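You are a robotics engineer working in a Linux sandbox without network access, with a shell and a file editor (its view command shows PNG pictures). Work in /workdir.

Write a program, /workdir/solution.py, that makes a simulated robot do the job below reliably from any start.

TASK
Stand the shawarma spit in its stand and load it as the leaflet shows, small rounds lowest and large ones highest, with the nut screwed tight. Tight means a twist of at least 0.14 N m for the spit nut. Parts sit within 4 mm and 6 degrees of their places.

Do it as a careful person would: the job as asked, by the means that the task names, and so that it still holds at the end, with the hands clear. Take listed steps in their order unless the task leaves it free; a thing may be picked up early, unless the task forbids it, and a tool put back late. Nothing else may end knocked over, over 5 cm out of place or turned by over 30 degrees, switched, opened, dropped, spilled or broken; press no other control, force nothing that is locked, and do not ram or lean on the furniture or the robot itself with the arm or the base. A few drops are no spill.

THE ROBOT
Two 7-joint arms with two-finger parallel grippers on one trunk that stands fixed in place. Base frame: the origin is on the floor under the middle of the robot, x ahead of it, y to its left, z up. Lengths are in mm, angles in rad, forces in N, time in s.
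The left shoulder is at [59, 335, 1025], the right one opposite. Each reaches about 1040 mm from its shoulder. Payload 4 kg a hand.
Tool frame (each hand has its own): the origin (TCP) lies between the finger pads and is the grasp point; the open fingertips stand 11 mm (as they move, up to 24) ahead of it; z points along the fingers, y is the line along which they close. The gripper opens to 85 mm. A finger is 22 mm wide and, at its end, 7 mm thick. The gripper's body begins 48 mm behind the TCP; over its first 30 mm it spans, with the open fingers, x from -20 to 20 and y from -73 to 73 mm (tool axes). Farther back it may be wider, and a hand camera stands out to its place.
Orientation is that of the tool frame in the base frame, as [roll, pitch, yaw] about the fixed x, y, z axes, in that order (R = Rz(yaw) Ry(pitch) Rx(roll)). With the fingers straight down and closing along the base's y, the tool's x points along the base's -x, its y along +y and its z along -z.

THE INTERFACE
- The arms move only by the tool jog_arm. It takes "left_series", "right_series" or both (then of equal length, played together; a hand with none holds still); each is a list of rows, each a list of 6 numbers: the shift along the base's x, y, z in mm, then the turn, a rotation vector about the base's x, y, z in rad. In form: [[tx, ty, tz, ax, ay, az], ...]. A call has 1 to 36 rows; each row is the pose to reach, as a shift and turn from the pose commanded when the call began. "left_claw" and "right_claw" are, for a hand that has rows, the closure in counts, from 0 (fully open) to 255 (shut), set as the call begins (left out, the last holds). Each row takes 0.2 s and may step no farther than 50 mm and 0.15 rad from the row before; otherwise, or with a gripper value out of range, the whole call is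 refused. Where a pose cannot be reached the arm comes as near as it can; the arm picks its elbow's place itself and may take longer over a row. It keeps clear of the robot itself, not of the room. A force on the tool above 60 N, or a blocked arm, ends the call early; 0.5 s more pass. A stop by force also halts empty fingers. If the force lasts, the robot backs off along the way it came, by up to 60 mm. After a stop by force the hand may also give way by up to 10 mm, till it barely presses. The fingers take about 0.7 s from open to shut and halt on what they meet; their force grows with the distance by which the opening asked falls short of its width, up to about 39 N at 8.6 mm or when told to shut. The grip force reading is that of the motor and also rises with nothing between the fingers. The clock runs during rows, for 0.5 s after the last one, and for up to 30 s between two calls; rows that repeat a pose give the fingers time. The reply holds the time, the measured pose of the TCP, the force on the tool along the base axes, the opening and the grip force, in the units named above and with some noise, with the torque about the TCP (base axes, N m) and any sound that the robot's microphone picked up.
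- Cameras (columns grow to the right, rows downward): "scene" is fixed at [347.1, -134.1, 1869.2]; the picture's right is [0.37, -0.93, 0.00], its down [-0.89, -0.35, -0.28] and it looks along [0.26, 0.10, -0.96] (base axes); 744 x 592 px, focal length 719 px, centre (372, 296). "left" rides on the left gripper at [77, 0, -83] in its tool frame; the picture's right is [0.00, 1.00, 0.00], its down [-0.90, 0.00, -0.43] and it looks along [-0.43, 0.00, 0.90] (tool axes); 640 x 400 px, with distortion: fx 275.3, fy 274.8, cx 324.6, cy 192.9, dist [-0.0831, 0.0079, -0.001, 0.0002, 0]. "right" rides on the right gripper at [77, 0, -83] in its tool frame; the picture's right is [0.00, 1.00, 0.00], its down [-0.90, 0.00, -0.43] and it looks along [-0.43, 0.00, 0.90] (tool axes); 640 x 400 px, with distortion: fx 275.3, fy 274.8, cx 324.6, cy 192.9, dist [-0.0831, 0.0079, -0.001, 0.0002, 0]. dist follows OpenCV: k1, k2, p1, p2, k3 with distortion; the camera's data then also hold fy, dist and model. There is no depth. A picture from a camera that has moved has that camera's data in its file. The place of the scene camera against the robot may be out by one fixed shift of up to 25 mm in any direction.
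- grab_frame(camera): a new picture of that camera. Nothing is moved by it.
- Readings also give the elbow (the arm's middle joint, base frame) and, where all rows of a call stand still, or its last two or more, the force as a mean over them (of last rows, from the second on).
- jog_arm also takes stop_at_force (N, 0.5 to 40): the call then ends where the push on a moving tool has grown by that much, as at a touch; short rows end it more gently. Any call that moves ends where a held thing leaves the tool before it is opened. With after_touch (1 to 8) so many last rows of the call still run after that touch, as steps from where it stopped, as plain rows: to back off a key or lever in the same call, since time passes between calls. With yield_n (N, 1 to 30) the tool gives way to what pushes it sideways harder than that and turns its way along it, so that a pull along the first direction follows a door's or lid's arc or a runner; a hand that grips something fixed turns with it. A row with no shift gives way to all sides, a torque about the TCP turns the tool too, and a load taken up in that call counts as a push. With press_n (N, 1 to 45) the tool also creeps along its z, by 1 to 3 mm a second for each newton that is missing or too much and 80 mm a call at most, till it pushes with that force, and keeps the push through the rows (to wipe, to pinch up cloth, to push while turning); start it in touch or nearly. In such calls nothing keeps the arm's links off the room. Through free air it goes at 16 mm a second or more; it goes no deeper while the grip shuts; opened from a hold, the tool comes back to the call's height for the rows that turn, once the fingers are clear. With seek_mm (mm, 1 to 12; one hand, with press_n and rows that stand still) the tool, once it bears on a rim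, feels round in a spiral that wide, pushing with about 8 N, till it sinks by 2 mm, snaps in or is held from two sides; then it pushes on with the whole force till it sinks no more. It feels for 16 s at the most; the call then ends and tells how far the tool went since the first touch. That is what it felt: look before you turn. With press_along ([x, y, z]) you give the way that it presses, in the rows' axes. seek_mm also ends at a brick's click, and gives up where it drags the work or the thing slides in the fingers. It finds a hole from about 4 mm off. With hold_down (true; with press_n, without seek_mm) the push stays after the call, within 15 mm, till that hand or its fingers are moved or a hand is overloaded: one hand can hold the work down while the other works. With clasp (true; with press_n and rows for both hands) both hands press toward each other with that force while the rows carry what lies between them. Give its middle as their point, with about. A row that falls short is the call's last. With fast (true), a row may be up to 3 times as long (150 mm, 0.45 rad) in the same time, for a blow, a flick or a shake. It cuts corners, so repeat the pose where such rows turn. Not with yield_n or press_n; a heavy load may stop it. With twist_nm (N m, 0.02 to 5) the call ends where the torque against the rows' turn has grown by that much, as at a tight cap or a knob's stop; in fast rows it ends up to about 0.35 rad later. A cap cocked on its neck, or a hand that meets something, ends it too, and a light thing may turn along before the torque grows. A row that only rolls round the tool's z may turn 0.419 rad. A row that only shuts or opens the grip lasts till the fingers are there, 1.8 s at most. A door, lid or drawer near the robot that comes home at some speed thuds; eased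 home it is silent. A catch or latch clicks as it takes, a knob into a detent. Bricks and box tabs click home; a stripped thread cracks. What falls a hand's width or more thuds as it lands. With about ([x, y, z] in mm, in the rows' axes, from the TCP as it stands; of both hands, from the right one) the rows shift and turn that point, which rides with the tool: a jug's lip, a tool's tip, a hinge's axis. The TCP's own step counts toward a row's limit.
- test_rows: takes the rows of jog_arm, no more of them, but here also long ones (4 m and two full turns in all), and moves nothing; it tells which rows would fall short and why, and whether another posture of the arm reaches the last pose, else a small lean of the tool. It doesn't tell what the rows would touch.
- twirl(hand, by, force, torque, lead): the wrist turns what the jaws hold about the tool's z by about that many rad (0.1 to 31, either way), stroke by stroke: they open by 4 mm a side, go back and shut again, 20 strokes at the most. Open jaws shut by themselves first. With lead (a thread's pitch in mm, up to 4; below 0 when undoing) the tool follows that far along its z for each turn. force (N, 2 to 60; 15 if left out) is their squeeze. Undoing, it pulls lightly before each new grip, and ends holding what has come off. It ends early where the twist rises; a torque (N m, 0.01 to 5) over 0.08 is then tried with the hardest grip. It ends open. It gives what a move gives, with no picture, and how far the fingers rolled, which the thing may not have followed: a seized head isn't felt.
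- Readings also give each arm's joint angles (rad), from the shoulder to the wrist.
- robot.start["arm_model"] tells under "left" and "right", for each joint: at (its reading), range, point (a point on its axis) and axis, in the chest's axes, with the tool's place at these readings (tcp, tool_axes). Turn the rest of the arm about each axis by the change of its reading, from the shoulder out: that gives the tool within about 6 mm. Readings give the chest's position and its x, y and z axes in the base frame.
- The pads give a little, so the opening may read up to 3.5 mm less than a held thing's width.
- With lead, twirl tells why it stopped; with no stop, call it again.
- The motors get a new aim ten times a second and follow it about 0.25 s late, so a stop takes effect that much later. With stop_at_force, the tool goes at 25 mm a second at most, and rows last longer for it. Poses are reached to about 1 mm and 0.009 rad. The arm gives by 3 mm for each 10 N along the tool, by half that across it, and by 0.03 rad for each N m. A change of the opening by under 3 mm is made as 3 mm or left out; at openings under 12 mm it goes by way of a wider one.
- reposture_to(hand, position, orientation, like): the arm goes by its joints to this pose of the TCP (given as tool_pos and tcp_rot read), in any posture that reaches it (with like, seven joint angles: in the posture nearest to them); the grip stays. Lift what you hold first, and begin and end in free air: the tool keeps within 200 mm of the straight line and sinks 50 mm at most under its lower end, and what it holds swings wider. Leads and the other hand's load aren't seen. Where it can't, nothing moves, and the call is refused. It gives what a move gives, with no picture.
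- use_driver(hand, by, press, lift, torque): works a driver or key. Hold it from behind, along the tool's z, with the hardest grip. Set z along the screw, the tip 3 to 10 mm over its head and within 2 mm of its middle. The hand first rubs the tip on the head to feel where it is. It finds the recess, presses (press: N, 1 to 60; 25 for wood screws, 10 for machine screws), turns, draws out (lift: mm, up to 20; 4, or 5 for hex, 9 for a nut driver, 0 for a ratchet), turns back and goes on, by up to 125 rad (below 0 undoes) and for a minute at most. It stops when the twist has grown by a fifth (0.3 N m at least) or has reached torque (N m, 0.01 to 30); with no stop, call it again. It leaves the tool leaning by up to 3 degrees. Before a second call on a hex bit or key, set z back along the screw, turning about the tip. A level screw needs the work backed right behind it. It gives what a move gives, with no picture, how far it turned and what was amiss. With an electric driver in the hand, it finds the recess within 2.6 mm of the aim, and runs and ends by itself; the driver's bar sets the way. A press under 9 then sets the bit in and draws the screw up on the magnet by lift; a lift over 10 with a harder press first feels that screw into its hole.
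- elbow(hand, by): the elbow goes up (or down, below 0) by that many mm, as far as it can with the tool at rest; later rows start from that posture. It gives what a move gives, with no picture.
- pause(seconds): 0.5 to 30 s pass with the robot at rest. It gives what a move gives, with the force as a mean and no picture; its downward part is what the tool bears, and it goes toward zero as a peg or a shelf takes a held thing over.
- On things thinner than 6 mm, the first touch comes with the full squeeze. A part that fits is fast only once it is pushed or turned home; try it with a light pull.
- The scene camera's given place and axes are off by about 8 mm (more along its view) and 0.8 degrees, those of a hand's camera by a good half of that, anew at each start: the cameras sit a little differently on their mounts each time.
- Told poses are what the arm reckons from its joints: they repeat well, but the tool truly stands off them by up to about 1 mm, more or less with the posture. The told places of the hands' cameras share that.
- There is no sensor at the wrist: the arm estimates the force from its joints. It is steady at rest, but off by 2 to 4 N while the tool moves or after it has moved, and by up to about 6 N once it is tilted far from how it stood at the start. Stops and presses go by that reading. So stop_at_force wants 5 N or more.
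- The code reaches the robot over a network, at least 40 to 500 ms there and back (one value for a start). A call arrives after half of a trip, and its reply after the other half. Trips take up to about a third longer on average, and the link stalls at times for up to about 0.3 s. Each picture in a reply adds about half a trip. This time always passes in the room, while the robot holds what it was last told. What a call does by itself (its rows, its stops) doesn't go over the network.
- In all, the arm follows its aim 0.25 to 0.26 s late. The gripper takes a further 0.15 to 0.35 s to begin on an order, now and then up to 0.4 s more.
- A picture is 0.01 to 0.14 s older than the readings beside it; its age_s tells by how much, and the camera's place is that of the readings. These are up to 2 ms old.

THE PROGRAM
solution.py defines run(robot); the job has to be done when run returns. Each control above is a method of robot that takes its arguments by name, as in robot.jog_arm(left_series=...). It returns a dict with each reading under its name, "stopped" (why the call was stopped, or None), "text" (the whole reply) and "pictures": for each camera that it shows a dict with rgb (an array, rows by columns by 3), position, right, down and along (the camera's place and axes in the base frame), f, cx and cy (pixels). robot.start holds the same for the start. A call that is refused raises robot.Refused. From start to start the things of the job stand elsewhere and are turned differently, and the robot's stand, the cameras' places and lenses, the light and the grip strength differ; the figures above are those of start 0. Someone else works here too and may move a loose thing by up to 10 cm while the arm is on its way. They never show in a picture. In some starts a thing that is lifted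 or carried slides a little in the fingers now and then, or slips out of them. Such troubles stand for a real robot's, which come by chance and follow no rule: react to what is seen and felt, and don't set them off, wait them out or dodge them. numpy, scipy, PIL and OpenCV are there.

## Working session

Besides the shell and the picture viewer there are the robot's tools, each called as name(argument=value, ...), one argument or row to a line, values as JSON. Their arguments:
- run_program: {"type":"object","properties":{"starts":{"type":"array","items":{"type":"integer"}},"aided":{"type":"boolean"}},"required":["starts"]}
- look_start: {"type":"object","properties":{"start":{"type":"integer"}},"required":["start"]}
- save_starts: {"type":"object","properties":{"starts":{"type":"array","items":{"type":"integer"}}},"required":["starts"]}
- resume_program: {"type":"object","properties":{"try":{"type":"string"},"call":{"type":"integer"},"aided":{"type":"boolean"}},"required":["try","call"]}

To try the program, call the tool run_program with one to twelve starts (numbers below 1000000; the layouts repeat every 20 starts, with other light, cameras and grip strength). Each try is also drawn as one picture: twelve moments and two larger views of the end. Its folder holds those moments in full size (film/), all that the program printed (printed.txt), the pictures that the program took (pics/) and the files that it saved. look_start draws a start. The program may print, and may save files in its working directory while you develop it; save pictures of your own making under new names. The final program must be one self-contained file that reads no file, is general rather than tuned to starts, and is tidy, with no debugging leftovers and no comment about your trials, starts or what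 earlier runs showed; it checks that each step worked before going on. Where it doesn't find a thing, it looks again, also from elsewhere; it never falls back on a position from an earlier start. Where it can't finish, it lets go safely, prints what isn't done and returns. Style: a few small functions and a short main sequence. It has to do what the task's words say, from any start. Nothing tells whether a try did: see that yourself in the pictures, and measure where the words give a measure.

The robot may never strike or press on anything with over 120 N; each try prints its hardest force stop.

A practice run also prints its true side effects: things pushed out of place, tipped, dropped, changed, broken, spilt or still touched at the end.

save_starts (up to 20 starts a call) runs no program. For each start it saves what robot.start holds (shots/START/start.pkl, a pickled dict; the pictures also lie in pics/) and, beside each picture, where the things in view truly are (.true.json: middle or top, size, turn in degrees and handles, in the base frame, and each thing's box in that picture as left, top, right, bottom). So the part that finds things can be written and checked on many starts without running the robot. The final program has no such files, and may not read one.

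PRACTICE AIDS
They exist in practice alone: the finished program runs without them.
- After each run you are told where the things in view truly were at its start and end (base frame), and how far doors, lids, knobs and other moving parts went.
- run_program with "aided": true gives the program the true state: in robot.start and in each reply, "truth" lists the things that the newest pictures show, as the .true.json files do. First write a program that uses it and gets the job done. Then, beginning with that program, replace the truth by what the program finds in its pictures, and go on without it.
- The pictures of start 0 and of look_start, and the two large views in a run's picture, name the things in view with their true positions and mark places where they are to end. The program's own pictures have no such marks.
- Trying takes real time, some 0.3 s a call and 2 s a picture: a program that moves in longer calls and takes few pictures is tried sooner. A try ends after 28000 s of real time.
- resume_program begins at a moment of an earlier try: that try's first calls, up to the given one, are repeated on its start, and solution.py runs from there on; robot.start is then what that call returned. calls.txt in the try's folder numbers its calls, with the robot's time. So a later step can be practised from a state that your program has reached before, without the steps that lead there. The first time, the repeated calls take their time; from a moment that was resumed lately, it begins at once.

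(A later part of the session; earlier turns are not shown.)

```bash
cd /workdir && for s in 5 7 8; do echo == $s; cat runs/013_start$s/log.txt | sed -e 's/ M \[[^]]*\]//' -e 's/ e \[[^]]*\]//' | cut -c1-170 | head -44; done; ls runs/013_start5/pics | grep png | tr '\n' ' '
```

```text
== 5
laid l 42.7 [ 580.1  270.3 1080.7] F [1.9, -0.4, -1.3] w 85.1 0.1 [-1.02  0.23 -1.1   2.29  0.24 -0.36  0.04] [ 100  411 1435]
medium lies ([556.0, 378.0, 747.0], 0, -138.0)
in l 47.8 [577.  407.2 766.6] F [0.5, -0.4, 1.4] w 59.1 0.1
   depth 3.9463167634385172 ([556.0, 378.0, 747.0], 0, -138.0)
pinch l 49.8 [577.2 407.1 767.6] F [-0.1, -1.6, 2.3] w 46.5 8.1
    ([558.0, 379.0, 747.0], 1, -138.0)
lift l 51.6 [577.4 407.6 797.3] F [1.7, -0.5, -3.4] w 46.5 7.3
   lifted 4 8 ([559.0, 380.0, 777.0], 0, -138.0)
mid l 56.4 [ 607.9   27.  1019.9] F [2.1, 1.2, -1.8] w 46.5 7.3 [-0.36  0.65 -1.05  1.71  0.5   0.36 -0.05] [ 292  426 1363]
   mid ([589.0, -1.0, 999.0], 0, -138.0)
STOPPED reach
take r 65.3 [550.7 -39.2 999.3] F [-0.9, 1.7, 2.4] w 27.7 0.7 [-0.23  0.78 -0.77  2.39  0.21 -1.1  -0.68] [ 342 -403 1329]
STOPPED stopped in row 1 (left hand): the held thing left the tool; the commanded pose is now the 
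took r 66.5 [550.2 -38.7 998.7] F [-1.1, 2.6, 1.1] w 13.2 12.3
   given ([591.0, -2.0, 986.0], 27, -141.0) [550.2 -38.7 998.7]
laid l 101.5 [ 580.6  269.4 1081. ] F [2.6, -0.5, -1.7] w 85.1 0.1 [-1.1   0.29 -1.24  2.29  0.02 -0.36  0.29] [ 104  438 1428]
large lies ([447.0, 200.0, 755.0], 8, -140.0)
STOPPED stopped in row 10 (left hand): the force on the tool changed by as much as was asked; the 
in l 106.8 [473.  230.3 768.9] F [1.2, -0.6, 0.6] w 69.7 0.6
   depth -0.8522409704658003 ([447.0, 199.0, 755.0], 7, -140.0)
pinch l 108.7 [472.3 230.4 772.1] F [0.8, -0.8, 6.7] w 57.1 15.0
    ([451.0, 201.0, 755.0], 7, -141.0)
STOPPED stopped in row 6 (left hand): the held thing left the tool; the commanded pose is now the 
lift l 110.3 [472.5 231.8 796.3] F [0.9, -0.4, -1.0] w 44.5 0.0
   lifted 4 8 ([446.0, 199.0, 755.0], 7, -140.0)
large lies ([446.0, 199.0, 755.0], 7, -140.0)
STOPPED stopped in row 10 (left hand): the force on the tool changed by as much as was asked; the 
in l 119.1 [471.7 229.6 768.5] F [0.9, 0.3, 0.4] w 69.7 0.8
   depth -0.452240970465823 ([446.0, 199.0, 755.0], 7, -140.0)
pinch l 121.0 [471.  229.  771.9] F [-0.2, -0.8, 7.1] w 57.1 17.3
    ([450.0, 200.0, 755.0], 6, -141.0)
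STOPPED stopped in row 6 (left hand): the held thing left the tool; the commanded pose is now the 
lift l 122.8 [472.4 230.5 799.1] F [0.7, 0.3, -0.9] w 52.4 0.0
   lifted 3 8 ([437.0, 195.0, 748.0], 1, -140.0)
large lies ([437.0, 195.0, 747.0], 0, -140.0)
in l 129.9 [460.9 224.8 769.5] F [1.5, 0.2, 0.0] w 69.7 0.0
   depth 4.026366118811893 ([437.0, 195.0, 747.0], 0, -140.0)
pinch l 132.0 [460.8 224.7 770.6] F [1.1, 0.0, 0.7] w 55.7 6.3
    ([439.0, 196.0, 747.0], 0, -140.0)
lift l 134.5 [461.  224.4 799.3] F [0.7, 0.5, -3.4] w 55.2 4.2
   lifted 4 0 ([439.0, 196.0, 775.0], 1, -140.0)
mid l 139.4 [ 612.2   29.9 1024.8] F [1.2, 0.6, -2.5] w 55.2 4.9 [-0.23  0.53 -0.85  1.74  0.41  0.29  0.04] [ 263  384 1389]
   mid ([591.0, 2.0, 1000.0], 1, -140.0)
STOPPED reach
== 7
laid l 43.9 [ 579.6  269.7 1079.9] F [1.3, 0.0, -0.6] w 85.3 0.1 [-1.05  0.25 -1.16  2.29  0.16 -0.36  0.13] [ 101  420 1433]
small lies ([598.0, 389.0, 747.0], 0, -141.0)
in l 50.2 [614.9 416.  768.4] F [-1.7, 2.3, -1.0] w 49.1 0.0
   depth 4.237163845661257 ([598.0, 389.0, 747.0], 0, -141.0)
pinch l 53.6 [614.7 416.  769.3] F [-1.0, 2.2, -0.6] w 36.4 9.7
    ([600.0, 391.0, 747.0], 0, -141.0)
lift l 55.5 [615.2 415.8 799.4] F [-1.4, 1.1, -0.8] w 36.4 10.0
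   lifted 4 8 ([601.0, 391.0, 777.0], 0, -141.0)
mid l 61.1 [ 603.7   24.5 1022.2] F [-0.3, 1.0, -1.2] w 35.9 6.0 [-0.36  0.65 -1.06  1.72  0.51  0.36 -0.06] [ 291  427 1362]
   mid ([589.0, 0.0, 998.0], 4, -139.0)
STOPPED reach
STOPPED stopped in row 12 (left hand): the held thing left the tool; the commanded pose is now the
take r 70.7 [558.4 -31.3 998.1] F [0.0, 0.7, 2.9] w 28.1 0.1 [-0.24  0.82 -0.8   2.36  0.23 -1.09 -0.7 ] [ 352 -409 1315] heard: thud
took r 72.5 [558.4 -31.3 998.1] F [0.0, 0.8, 3.0] w 9.9 0.1
   given ([615.0, 25.0, 767.0], 180, 162.0) [558.4 -31.3 998.1]
STOPPED stopped in row 5 (left hand): the force on the tool passed its limit at 60 N (the readings
laid l 112.0 [ 580.5  278.7 1081.1] F [-0.4, 1.8, 0.3] w 85.3 0.1 [-1.12  0.29 -1.24  2.29  0.   -0.37  0.31] [ 101  438 1428]
fat lies ([765.0, 191.0, 794.0], 96, 90.0)
STOPPED stopped in row 3 (left hand): the force on the tool changed by as much as was asked; the c
in l 117.3 [794.  228.4 830.7] F [-2.3, 4.4, 9.9] w 56.4 6.9
   depth -59.0604781195226 ([765.0, 191.0, 794.0], 95, 90.0)
STOPPED stopped in row 1 (left hand): the held thing left the tool; the commanded pose is now the 
pinch l 120.9 [794.8 226.3 834.5] F [-0.1, 1.5, 1.7] w 39.5 0.1
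    ([765.0, 190.0, 794.0], 96, 90.0)
lift l 122.9 [794.7 225.1 863.7] F [-0.3, 1.5, -0.1] w 39.3 0.0
   lifted 4 8 ([765.0, 191.0, 794.0], 95, 90.0)
mid l 127.4 [ 618.8   35.5 1069.5] F [-0.8, 2.5, -0.6] w 39.3 0.1 [-0.3   0.53 -0.91  1.59  0.13  0.49  0.23] [ 256  399 1390]
   mid ([765.0, 191.0, 794.0], 95, 90.0)
== 8
laid r 43.7 [ 579.6 -269.9 1080.7] F [0.8, 3.3, -2.4] w 85.1 0.0 [-0.84  0.17 -0.87  2.29  0.43 -0.4  -0.18] [  97 -383 1440]
foot lies ([669.0, -469.0, 782.0], 90, 165.0)
STOPPED stopped in row 11 (right hand): the force on the tool passed its limit at 60 N (the readin
STOPPED stopped in row 4 (right hand): the force on the tool changed by as much as was asked; the 
in r 48.4 [ 692.6 -495.9  838.2] F [0.7, 1.8, 3.0] w 52.9 0.6
   depth -73.18941677795203 ([670.0, -469.0, 782.0], 90, 165.0)
pinch r 50.4 [ 693.1 -496.   841.6] F [2.1, 2.0, 6.4] w 32.0 0.5
    ([674.0, -472.0, 782.0], 92, 174.0)
lift r 52.1 [ 692.4 -496.   868.5] F [1.1, 2.5, 0.6] w 31.5 0.1
   lifted 4 8 ([613.0, -454.0, 782.0], 90, 165.0)
mid r 58.1 [ 669.7  -41.8 1086. ] F [1.7, 2.4, 1.0] w 31.5 0.1 [-0.44  0.81 -1.29  1.44  0.66  0.62 -0.07] [ 327 -466 1320]
   mid ([590.0, -448.0, 782.0], 90, 165.0)
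laid r 83.9 [ 579.5 -270.7 1079.4] F [1.9, 2.9, -1.3] w 85.1 0.0 [-1.01  0.23 -1.1   2.29  0.2  -0.36  0.08] [  99 -411 1436]
large lies ([439.0, -369.0, 747.0], 180, 135.0)
in r 89.3 [ 464.5 -400.5  764.3] F [0.9, 2.2, 5.2] w 69.2 0.1
   depth 3.7477590295342225 ([439.0, -369.0, 747.0], 180, 135.0)
pinch r 91.3 [ 464.  -399.5  765.6] F [-1.2, 3.3, 7.2] w 55.9 3.7
    ([442.0, -371.0, 747.0], 180, 135.0)
lift r 93.0 [ 464.6 -401.   793.4] F [1.1, 1.9, -0.5] w 55.7 2.8
   lifted 4 8 ([442.0, -372.0, 774.0], 180, 134.0)
mid r 98.1 [ 612.1  -28.2 1020.1] F [1.0, 2.2, 0.0] w 55.7 2.7 [-0.36  0.67 -1.07  1.69  0.55  0.39 -0.08] [ 298 -430 1356]
   mid ([590.0, 1.0, 1001.0], 180, 134.0)
STOPPED reach
STOPPED stopped in row 12 (right hand): the held thing left the tool; the commanded pose is now th
take l 106.1 [ 544.1   46.7 1000.6] F [-2.1, 3.4, -2.6] w 28.3 0.0 [-0.36  0.85 -0.97  2.41  0.12 -1.06 -0.47] [ 351  447 1305] heard: thud
took l 107.6 [ 544.1   46.8 1000.5] F [-2.3, 3.4, -2.6] w 8.7 0.1
   given ([760.0, 148.0, 809.0], 90, 90.0) [ 544.1   46.8 1000.5]
000_left.png 000_right.png 000_scene.png 007_scene.png 021_scene.png 023_left.png 026_left.png 033_right.png 036_right.png 039_left.png 043_left.png 064_scene.png 066_left.png 068_left.png 074_scene.png 082_scene.png 092_right.png 094_right.png 097_left.png 101_left.png 
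```

```bash
cd /workdir; ls -la . dev runs v | head -150; cat dev/base.py
```

```text
.:
total 44
drwxr-xr-x  8 agent agent  4096 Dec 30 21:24 .
drwxr-xr-x 22 root  root   4096 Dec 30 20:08 ..
drwxr-xr-x  2 agent agent  4096 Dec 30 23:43 dev
drwxr-xr-x  2 agent agent  4096 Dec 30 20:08 pics
drwxr-xr-x 33 agent agent  4096 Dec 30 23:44 runs
drwxr-xr-x 22 agent agent  4096 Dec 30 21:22 shots
-rw-r--r--  1 agent agent 11490 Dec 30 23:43 solution.py
drwxr-xr-x  3 agent agent  4096 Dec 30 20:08 start0
drwxr-xr-x  2 agent agent  4096 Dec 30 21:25 v

dev:
total 116
drwxr-xr-x 2 agent agent 4096 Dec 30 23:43 .
drwxr-xr-x 8 agent agent 4096 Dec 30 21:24 ..
-rw-r--r-- 1 agent agent 3335 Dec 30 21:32 base.py
-rw-r--r-- 1 agent agent 1372 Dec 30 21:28 cam.py
-rw-r--r-- 1 agent agent 1183 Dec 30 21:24 e1.py
-rw-r--r-- 1 agent agent 1283 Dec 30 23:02 e10.py
-rw-r--r-- 1 agent agent 8155 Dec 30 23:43 e11.py
-rw-r--r-- 1 agent agent 1792 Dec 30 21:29 e2.py
-rw-r--r-- 1 agent agent 1702 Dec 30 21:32 e3.py
-rw-r--r-- 1 agent agent 2712 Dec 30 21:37 e4.py
-rw-r--r-- 1 agent agent 1558 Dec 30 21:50 e5.py
-rw-r--r-- 1 agent agent 4872 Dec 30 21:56 e6.py
-rw-r--r-- 1 agent agent 2410 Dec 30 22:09 e7.py
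-rw-r--r-- 1 agent agent 2445 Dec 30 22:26 e8.py
-rw-r--r-- 1 agent agent 1695 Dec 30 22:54 e9.py
-rw-r--r-- 1 agent agent  857 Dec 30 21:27 kin.py
-rw-r--r-- 1 agent agent  775 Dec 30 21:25 mont.py
-rw-r--r-- 1 agent agent  389 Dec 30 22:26 shots.py
-rw-r--r-- 1 agent agent 1164 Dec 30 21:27 t1.py
-rw-r--r-- 1 agent agent  747 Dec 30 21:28 t2.py
-rw-r--r-- 1 agent agent 2211 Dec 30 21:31 t3.py
-rw-r--r-- 1 agent agent 1357 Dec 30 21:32 t4.py
-rw-r--r-- 1 agent agent 1254 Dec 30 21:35 t5.py
-rw-r--r-- 1 agent agent 1154 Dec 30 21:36 t6.py
-rw-r--r-- 1 agent agent  862 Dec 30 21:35 util.py
-rw-r--r-- 1 agent agent 6042 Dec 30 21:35 vis.py

runs:
total 132
drwxr-xr-x 33 agent agent 4096 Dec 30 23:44 .
drwxr-xr-x  8 agent agent 4096 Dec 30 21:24 ..
drwxr-xr-x  4 agent agent 4096 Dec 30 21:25 002_start0
drwxr-xr-x  4 agent agent 4096 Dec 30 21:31 003_start0
drwxr-xr-x  4 agent agent 4096 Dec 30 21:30 003_start18
drwxr-xr-x  4 agent agent 4096 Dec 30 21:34 004_start0
drwxr-xr-x  4 agent agent 4096 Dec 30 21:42 005_start0
drwxr-xr-x  4 agent agent 4096 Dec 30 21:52 006_start0
drwxr-xr-x  4 agent agent 4096 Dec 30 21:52 006_start3
drwxr-xr-x  4 agent agent 4096 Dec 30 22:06 007_start0
drwxr-xr-x  4 agent agent 4096 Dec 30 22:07 007_start1
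drwxr-xr-x  4 agent agent 4096 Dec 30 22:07 007_start2
drwxr-xr-x  4 agent agent 4096 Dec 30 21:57 007_start3
drwxr-xr-x  4 agent agent 4096 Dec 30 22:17 008_start0
drwxr-xr-x  4 agent agent 4096 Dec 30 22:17 008_start3
drwxr-xr-x  4 agent agent 4096 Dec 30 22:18 008_start4
drwxr-xr-x  4 agent agent 4096 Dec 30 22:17 008_start5
drwxr-xr-x  4 agent agent 4096 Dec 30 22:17 008_start6
drwxr-xr-x  4 agent agent 4096 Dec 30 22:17 008_start7
drwxr-xr-x  4 agent agent 4096 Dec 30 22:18 008_start8
drwxr-xr-x  4 agent agent 4096 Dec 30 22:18 008_start9
drwxr-xr-x  4 agent agent 4096 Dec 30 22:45 009_start2
drwxr-xr-x  4 agent agent 4096 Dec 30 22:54 010_start2
drwxr-xr-x  4 agent agent 4096 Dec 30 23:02 011_start2
drwxr-xr-x  4 agent agent 4096 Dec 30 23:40 012_start2
drwxr-xr-x  4 agent agent 4096 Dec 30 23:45 013_start0
drwxr-xr-x  4 agent agent 4096 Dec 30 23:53 013_start3
drwxr-xr-x  4 agent agent 4096 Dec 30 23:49 013_start4
drwxr-xr-x  4 agent agent 4096 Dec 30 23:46 013_start5
drwxr-xr-x  4 agent agent 4096 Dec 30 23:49 013_start6
drwxr-xr-x  4 agent agent 4096 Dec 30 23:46 013_start7
drwxr-xr-x  4 agent agent 4096 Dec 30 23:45 013_start8
drwxr-xr-x  4 agent agent 4096 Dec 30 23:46 013_start9

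v:
total 20536
drwxr-xr-x 2 agent agent    4096 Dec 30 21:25 .
drwxr-xr-x 8 agent agent    4096 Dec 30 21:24 ..
-rw-r--r-- 1 agent agent 2132221 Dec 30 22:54 a.png
-rw-r--r-- 1 agent agent 2118671 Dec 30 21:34 b.png
-rw-r--r-- 1 agent agent 1845935 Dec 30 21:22 leaf.png
-rw-r--r-- 1 agent agent 2627975 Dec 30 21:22 m0.png
-rw-r--r-- 1 agent agent 2743584 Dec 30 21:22 m12.png
-rw-r--r-- 1 agent agent 2572547 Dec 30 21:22 m16.png
-rw-r--r-- 1 agent agent 2604015 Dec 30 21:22 m4.png
-rw-r--r-- 1 agent agent 2620277 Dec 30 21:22 m8.png
-rw-r--r-- 1 agent agent 1737160 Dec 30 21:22 things.png
import numpy as np, time, pickle, cv2
from scipy.spatial.transform import Rotation as Rot
np.set_printoptions(precision=2,suppress=True,linewidth=200)
UP=np.array([0,0,1.])
_f=[]
def log(*a):
    if not _f: _f.append(open('log.txt','w'))
    print(*a,file=_f[0],flush=True)
def unit(v):
    v=np.asarray(v,float); return v/np.linalg.norm(v)
def heading(az):
    return np.array([np.cos(np.radians(az)),np.sin(np.radians(az)),0])
def turn(v):
    return Rot.from_rotvec(v).as_matrix()
def leaning(az,tilt,roll=0):
    t=np.radians(tilt); h=heading(az)
    z,x=h*np.sin(t)-UP*np.cos(t),h*np.cos(t)+UP*np.sin(t)
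    return np.column_stack([x,np.cross(z,x),z])@turn([0,0,np.radians(roll)])
def claw(w): return int(np.clip(round(255*(1-w/85.)),0,255))
class Arm:
    def __init__(s,robot,side):
        s.robot,s.side=robot,side; s.sg=1 if side=='left' else -1; s.last=robot.start; s.sync()
    def sync(s):
        s.p,s.R=s.pose()
    def pose(s):
        return np.array(s.last[s.side+'_tool_pos']),Rot.from_euler('xyz',s.last[s.side+'_tcp_rot']).as_matrix()
    def path(s,way,step=40,swing=0.13):
        out=[];p,R=s.p,s.R
        for q,Q in way:
            q=p if q is None else np.asarray(q,float); Q=R if Q is None else Q
            w=Rot.from_matrix(Q@R.T).as_rotvec()
            n=max(1,int(np.ceil(max(np.linalg.norm(q-p)/step,np.linalg.norm(w)/swing))))
            out+=[(p+(q-p)*k/n,turn(w*k/n)@R) for k in range(1,n+1)]
            p,R=q,Q
        return out
    def go(s,p=None,R=None,step=40,swing=0.13,hold=0,**kw):
        P=s.path([(p,R)],step,swing); return play({s:P+P[-1:]*hold},**kw)
    def grip(s,c): return s.go(claws={s:c})
    def repost(s,p,R,like=None):
        kw={} if like is None else dict(like=[float(x) for x in like])
        s.last=s.robot.reposture_to(hand=s.side,position=[float(x) for x in p],orientation=[float(x) for x in Rot.from_matrix(R).as_euler('xyz')],**kw)
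        s.p,s.R=np.array(p,float),R
        return s.last
    def report(s,tag='',q=False):
        p,R=s.pose(); r=s.last; k=s.side
        log(tag,k[0],r['clock'],p,'e',(p-s.p).round(1),'F',r[k+'_wrist_force'],'M',r[k+'_moment'],'w',r[k+'_gripper_width'],r[k+'_grasp_force'],*((np.array(r[k+'_joint angles']),np.array(r[k+'_elbow']).astype(int)) if q else ()), *extra(r))
def extra(r):
    return [l[:150] for l in r['text'].split('\n') if not l.startswith(('left_','right_','clock','chest','left joints','right joints','stops so','stopped in'))]
def play(paths,claws={},**kw):
    n=max(len(P) for P in paths.values())
    for i in range(0,n,36):
        a={}
        for s,P in paths.items():
            Q=[P[min(k,len(P)-1)] for k in range(i,min(n,i+36))]
            a[s.side+'_series']=[[float(x) for x in np.r_[p-s.p,Rot.from_matrix(R@s.R.T).as_rotvec()]] for p,R in Q]
            if s in claws: a[s.side+'_claw']=int(claws[s])
            s.p,s.R=Q[-1]
        r=s.robot.jog_arm(**a,**kw)
        for s in paths: s.last=r
        if r['stopped'] or 'out of reach' in r['text']:
            log('STOPPED',(r['stopped'] or 'reach')[:90])
            for s in paths: s.sync()
            break
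    return r
LIKE=[-0.2,0.1,-0.35,2.2,-0.3,-0.3,0.3]
def truth(r,*names):
    for t in r.get('truth',[]):
        if any(n in t['name'] for n in names): log('   truth',t['name'],t['centre'],t['yaw'],t['tilt'],t['foot_top_z'])
```

```bash
cd /workdir; cat dev/vis.py; cat dev/util.py; cat dev/shots.py; cat dev/mont.py
```

```text
import itertools
import cv2
import numpy as np
from scipy.optimize import least_squares
from scipy.spatial.transform import Rotation as Rot
UP=np.array([0,0,1.])
def unit(v):
    v=np.asarray(v,float); return v/np.linalg.norm(v,axis=-1,keepdims=True)
def heading(az):
    return np.array([np.cos(np.radians(az)),np.sin(np.radians(az)),0])
def turn(v):
    return Rot.from_rotvec(v).as_matrix()
class View:
    def __init__(self, pic, mount=np.zeros(6)):
        self.rgb = pic['rgb']
        self.img = cv2.GaussianBlur(self.rgb.astype(np.float32), (0, 0), 0.6)
        u, _, vt = np.linalg.svd(np.array([pic['right'], pic['down'], pic['along']], float))
        self.told = np.array(pic['position'], float), u @ vt
        self.K = np.array([[pic['f'], 0, pic['cx']], [0, pic.get('fy', pic['f']), pic['cy']], [0, 0, 1.]])
        self.dist = np.array(pic.get('dist', np.zeros(5)), float)
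        self.remount(mount)
    def remount(self, mount):
        at, axes = self.told
        self.at, self.axes = at + mount[:3] @ axes, turn(mount[3:]).T @ axes
    def project(self, points):
        q = (np.asarray(points, float) - self.at) @ self.axes.T
        depth = np.maximum(q[..., 2], 1e-3)
        x, y = np.clip(q[..., 0] / depth, -2, 2), np.clip(q[..., 1] / depth, -2, 2)
        k1, k2, p1, p2, k3 = self.dist
        r = x * x + y * y
        g = 1 + r * (k1 + r * (k2 + r * k3))
        x, y = x * g + 2 * p1 * x * y + p2 * (r + 2 * x * x), y * g + p1 * (r + 2 * y * y) + 2 * p2 * x * y
        return np.stack([x, y], -1) * self.K.diagonal()[:2] + self.K[:2, 2]
    def rays(self, px):
        px = np.asarray(px, float)
        flat = cv2.undistortPointsIter(px.reshape(-1, 1, 2), self.K, self.dist, None, None, (3, 30, 1e-9))
        return unit(np.concatenate([flat.reshape(px.shape), np.ones(px.shape[:-1] + (1,))], -1)) @ self.axes
    def sample(self, px, img=None):
        return cv2.remap(self.img if img is None else img, px.astype(np.float32), None, cv2.INTER_LINEAR, borderMode=cv2.BORDER_REPLICATE)
    def inside(self, px):
        return ((px > 2) & (px < np.array(self.rgb.shape[1::-1]) - 3)).all(-1)

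def circle(centre, r, normal=UP, n=48):
    a = unit(np.cross(normal, [1, 0, 0] if abs(normal[0]) < 0.8 else [0, 1, 0])); b = np.cross(normal, a)
    t = np.linspace(0, 2 * np.pi, n, endpoint=False)[:, None]
    return np.stack([centre + r * (np.cos(t) * a + np.sin(t) * b), np.cos(t) * b - np.sin(t) * a], 1)
def segment(a, b, n=10):
    t = np.linspace(0.12, 0.88, n)[:, None]
    return np.stack([a + t * (b - a), np.tile(unit(b - a), (n, 1))], 1)
def square(centre, side, yaw, n=10):
    c = [centre + heading(yaw + 45 + 90 * k) * side / 2 ** 0.5 for k in range(5)]
    return np.concatenate([segment(a, b, n) for a, b in zip(c, c[1:])])
def seen_edges(view, edges):
    px = view.project(edges[..., 0, :])
    along = unit(view.project(edges[..., 0, :] + 0.5 * edges[..., 1, :]) - px + 1e-9)
    return px, along[..., ::-1] * [1, -1]
def nearest_edges(view, edges, reach):
    px, across = seen_edges(view, edges)
    s = np.arange(-reach - 1, reach + 1.01, 0.25)
    line = view.sample(px[:, None] + s[:, None] * across[:, None])
    slope = np.linalg.norm(line[:, 4:] - line[:, :-4], axis=-1); s = s[2:-2]
    peak = np.zeros_like(slope); peak[:,1:-1] = (slope[:, 1:-1] >= slope[:, 2:]) & (slope[:, 1:-1] >= slope[:, :-2])
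    k = np.clip((peak * np.sqrt(slope) * np.exp(-0.5 * (s / (0.8*reach)) ** 2)).argmax(1), 2, len(s) - 3); i = np.arange(len(k))
    lo, mid, hi = slope[i, k - 2], slope[i, k], slope[i, k + 2]
    shift = s[k] + np.clip(0.25 * (lo - hi) / np.minimum(lo - 2 * mid + hi, -1e-3), -0.5, 0.5)
    weight = mid ** 2 / (mid ** 2 + 8 ** 2) * view.inside(px) * peak[i, k]
    return px + shift[:, None] * across, across, weight
def fit_edges(views, model, x, reaches=(6, 4, 2.5, 2), prior=None):
    x = x0 = np.array(x, float)
    for reach in reaches:
        found = [nearest_edges(v, model(x, v), reach) for v in views]
        def misses(x):
            return np.concatenate([((v.project(model(x, v)[:, 0]) - px) * across).sum(1) for v, (px, across, _) in zip(views, found)])
        weight = np.concatenate([f[2] for f in found])
        x = least_squares(lambda x: np.r_[misses(x) * weight, (x - x0) * (0.01 if prior is None else prior)], x, loss='cauchy', f_scale=reach / 5, max_nfev=12).x
    shown = sum(v.inside(f[0]).sum() for v, f in zip(views, found))
    return x, (weight * (abs(misses(x)) < 1)).sum() / max(shown, 1)

def ray_gaps(a, b, in_a, in_b):
    da, db, base = in_a @ a.axes, in_b @ b.axes, b.at - a.at
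    n = np.cross(da, db); sine2 = (n * n).sum(1) + 1e-12
    sa, sb = (np.cross(base, db) * n).sum(1) / sine2, (np.cross(base, da) * n).sum(1) / sine2
    return a.K[0, 0] * (n @ base) / np.sqrt(sine2) / np.hypot(sa, sb), np.minimum(sa, sb), np.sqrt(sine2)
def calibrate(shots):
    "shots: list of (side, view)"
    sift = cv2.SIFT_create(1500, contrastThreshold=0.015, enable_precise_upscale=True)
    marks = []
    for _, v in shots:
        spots, looks = sift.detectAndCompute(cv2.cvtColor(v.rgb, cv2.COLOR_RGB2GRAY), None)
        marks.append((v, v.rays([s.pt for s in spots]) @ v.axes.T, looks))
    pairs = []
    for (a, in_a, looks_a), (b, in_b, looks_b) in itertools.combinations(marks, 2):
        m = np.array([(p.queryIdx, p.trainIdx) for p, q in cv2.BFMatcher().knnMatch(looks_a, looks_b, 2) if p.distance < 0.7 * q.distance], int).reshape(-1, 2)
        gap, depth, sine = ray_gaps(a, b, in_a[m[:, 0]], in_b[m[:, 1]])
        m = m[(abs(gap) < 12) & (depth > 140) & (depth < 900) & (sine > 0.04)]
        pairs.append((a, b, in_a[m[:, 0]], in_b[m[:, 1]]))
    def gaps(x):
        for side, v in shots: v.remount(x[:6] if side == 'left' else x[6:])
        return np.concatenate([ray_gaps(*p)[0] for p in pairs])
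    x = np.zeros(12)
    for scale in (2, 0.3):
        x = least_squares(gaps, x, loss='cauchy', f_scale=scale, x_scale=np.tile([1, 1, 1, .003, .003, .003], 2)).x
    return {'left': x[:6], 'right': x[6:]}, (abs(gaps(x)) < 0.5).sum()
import json,glob,cv2,numpy as np
from mont import mont
np.set_printoptions(precision=2,suppress=True,linewidth=200)
def load(path):
    path=path[:-4] if path.endswith('.png') else path
    p=json.load(open(path+'.json')); p['rgb']=cv2.imread(path+'.png')[...,::-1].copy(); return p
def files(run,pat='*t'): return [f for f in sorted(glob.glob(f'{run}/pics/{pat}.png')) if not f.split('/')[-1].startswith('000')]
def side(f): return f.split('_')[-1][:-4]
def overlay(v,pts,size=380,margin=12):
    px=v.project(pts); lo,hi=px.min(0)-margin,px.max(0)+margin; c=(lo+hi)/2; k=size/max(hi-lo)
    M=np.array([[k,0,size/2-k*c[0]],[0,k,size/2-k*c[1]]])
    im=cv2.warpAffine(np.ascontiguousarray(v.rgb[...,::-1]),M,(size,size),flags=cv2.INTER_CUBIC)
    for p in px@M[:,:2].T+M[:,2]: cv2.circle(im,tuple(np.round(p).astype(int).tolist()),1,(0,255,0),-1)
    return im
import glob,sys
def shots(run):
    "tagged pictures of an aided run: list of (tag, side, file)"
    tags=[l.split()[1:] for l in open(run+'/log.txt') if l.startswith('shot')]
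    fs=[f for f in sorted(glob.glob(run+'/pics/*.png')) if '/000_' not in f][14:]
    return [(' '.join(t[:-1]),t[-1],f) for t,f in zip(tags,fs)]
if __name__=='__main__':
    for s in shots(sys.argv[1]): print(s)
import sys,cv2,numpy as np
def mont(files,out,cols=2,scale=1.0):
    ims=[cv2.imread(f) if isinstance(f,str) else f for f in files]
    h=max(i.shape[0] for i in ims); w=max(i.shape[1] for i in ims)
    o=[]
    for f,i in zip(files,ims):
        c=np.zeros((h,w,3),np.uint8); c[:i.shape[0],:i.shape[1]]=i
        if scale!=1: c=cv2.resize(c,None,fx=scale,fy=scale,interpolation=cv2.INTER_CUBIC if scale>1 else cv2.INTER_AREA)
        if isinstance(f,str): cv2.putText(c,f.split('/')[-1][:-4],(4,14),0,0.5,(0,255,0),1)
        o.append(c)
    while len(o)%cols: o.append(np.zeros_like(o[0]))
    cv2.imwrite(out,np.vstack([np.hstack(o[i:i+cols]) for i in range(0,len(o),cols)]))
if __name__=='__main__':
    mont(sys.argv[4:],sys.argv[1],int(sys.argv[2]),float(sys.argv[3]))
```

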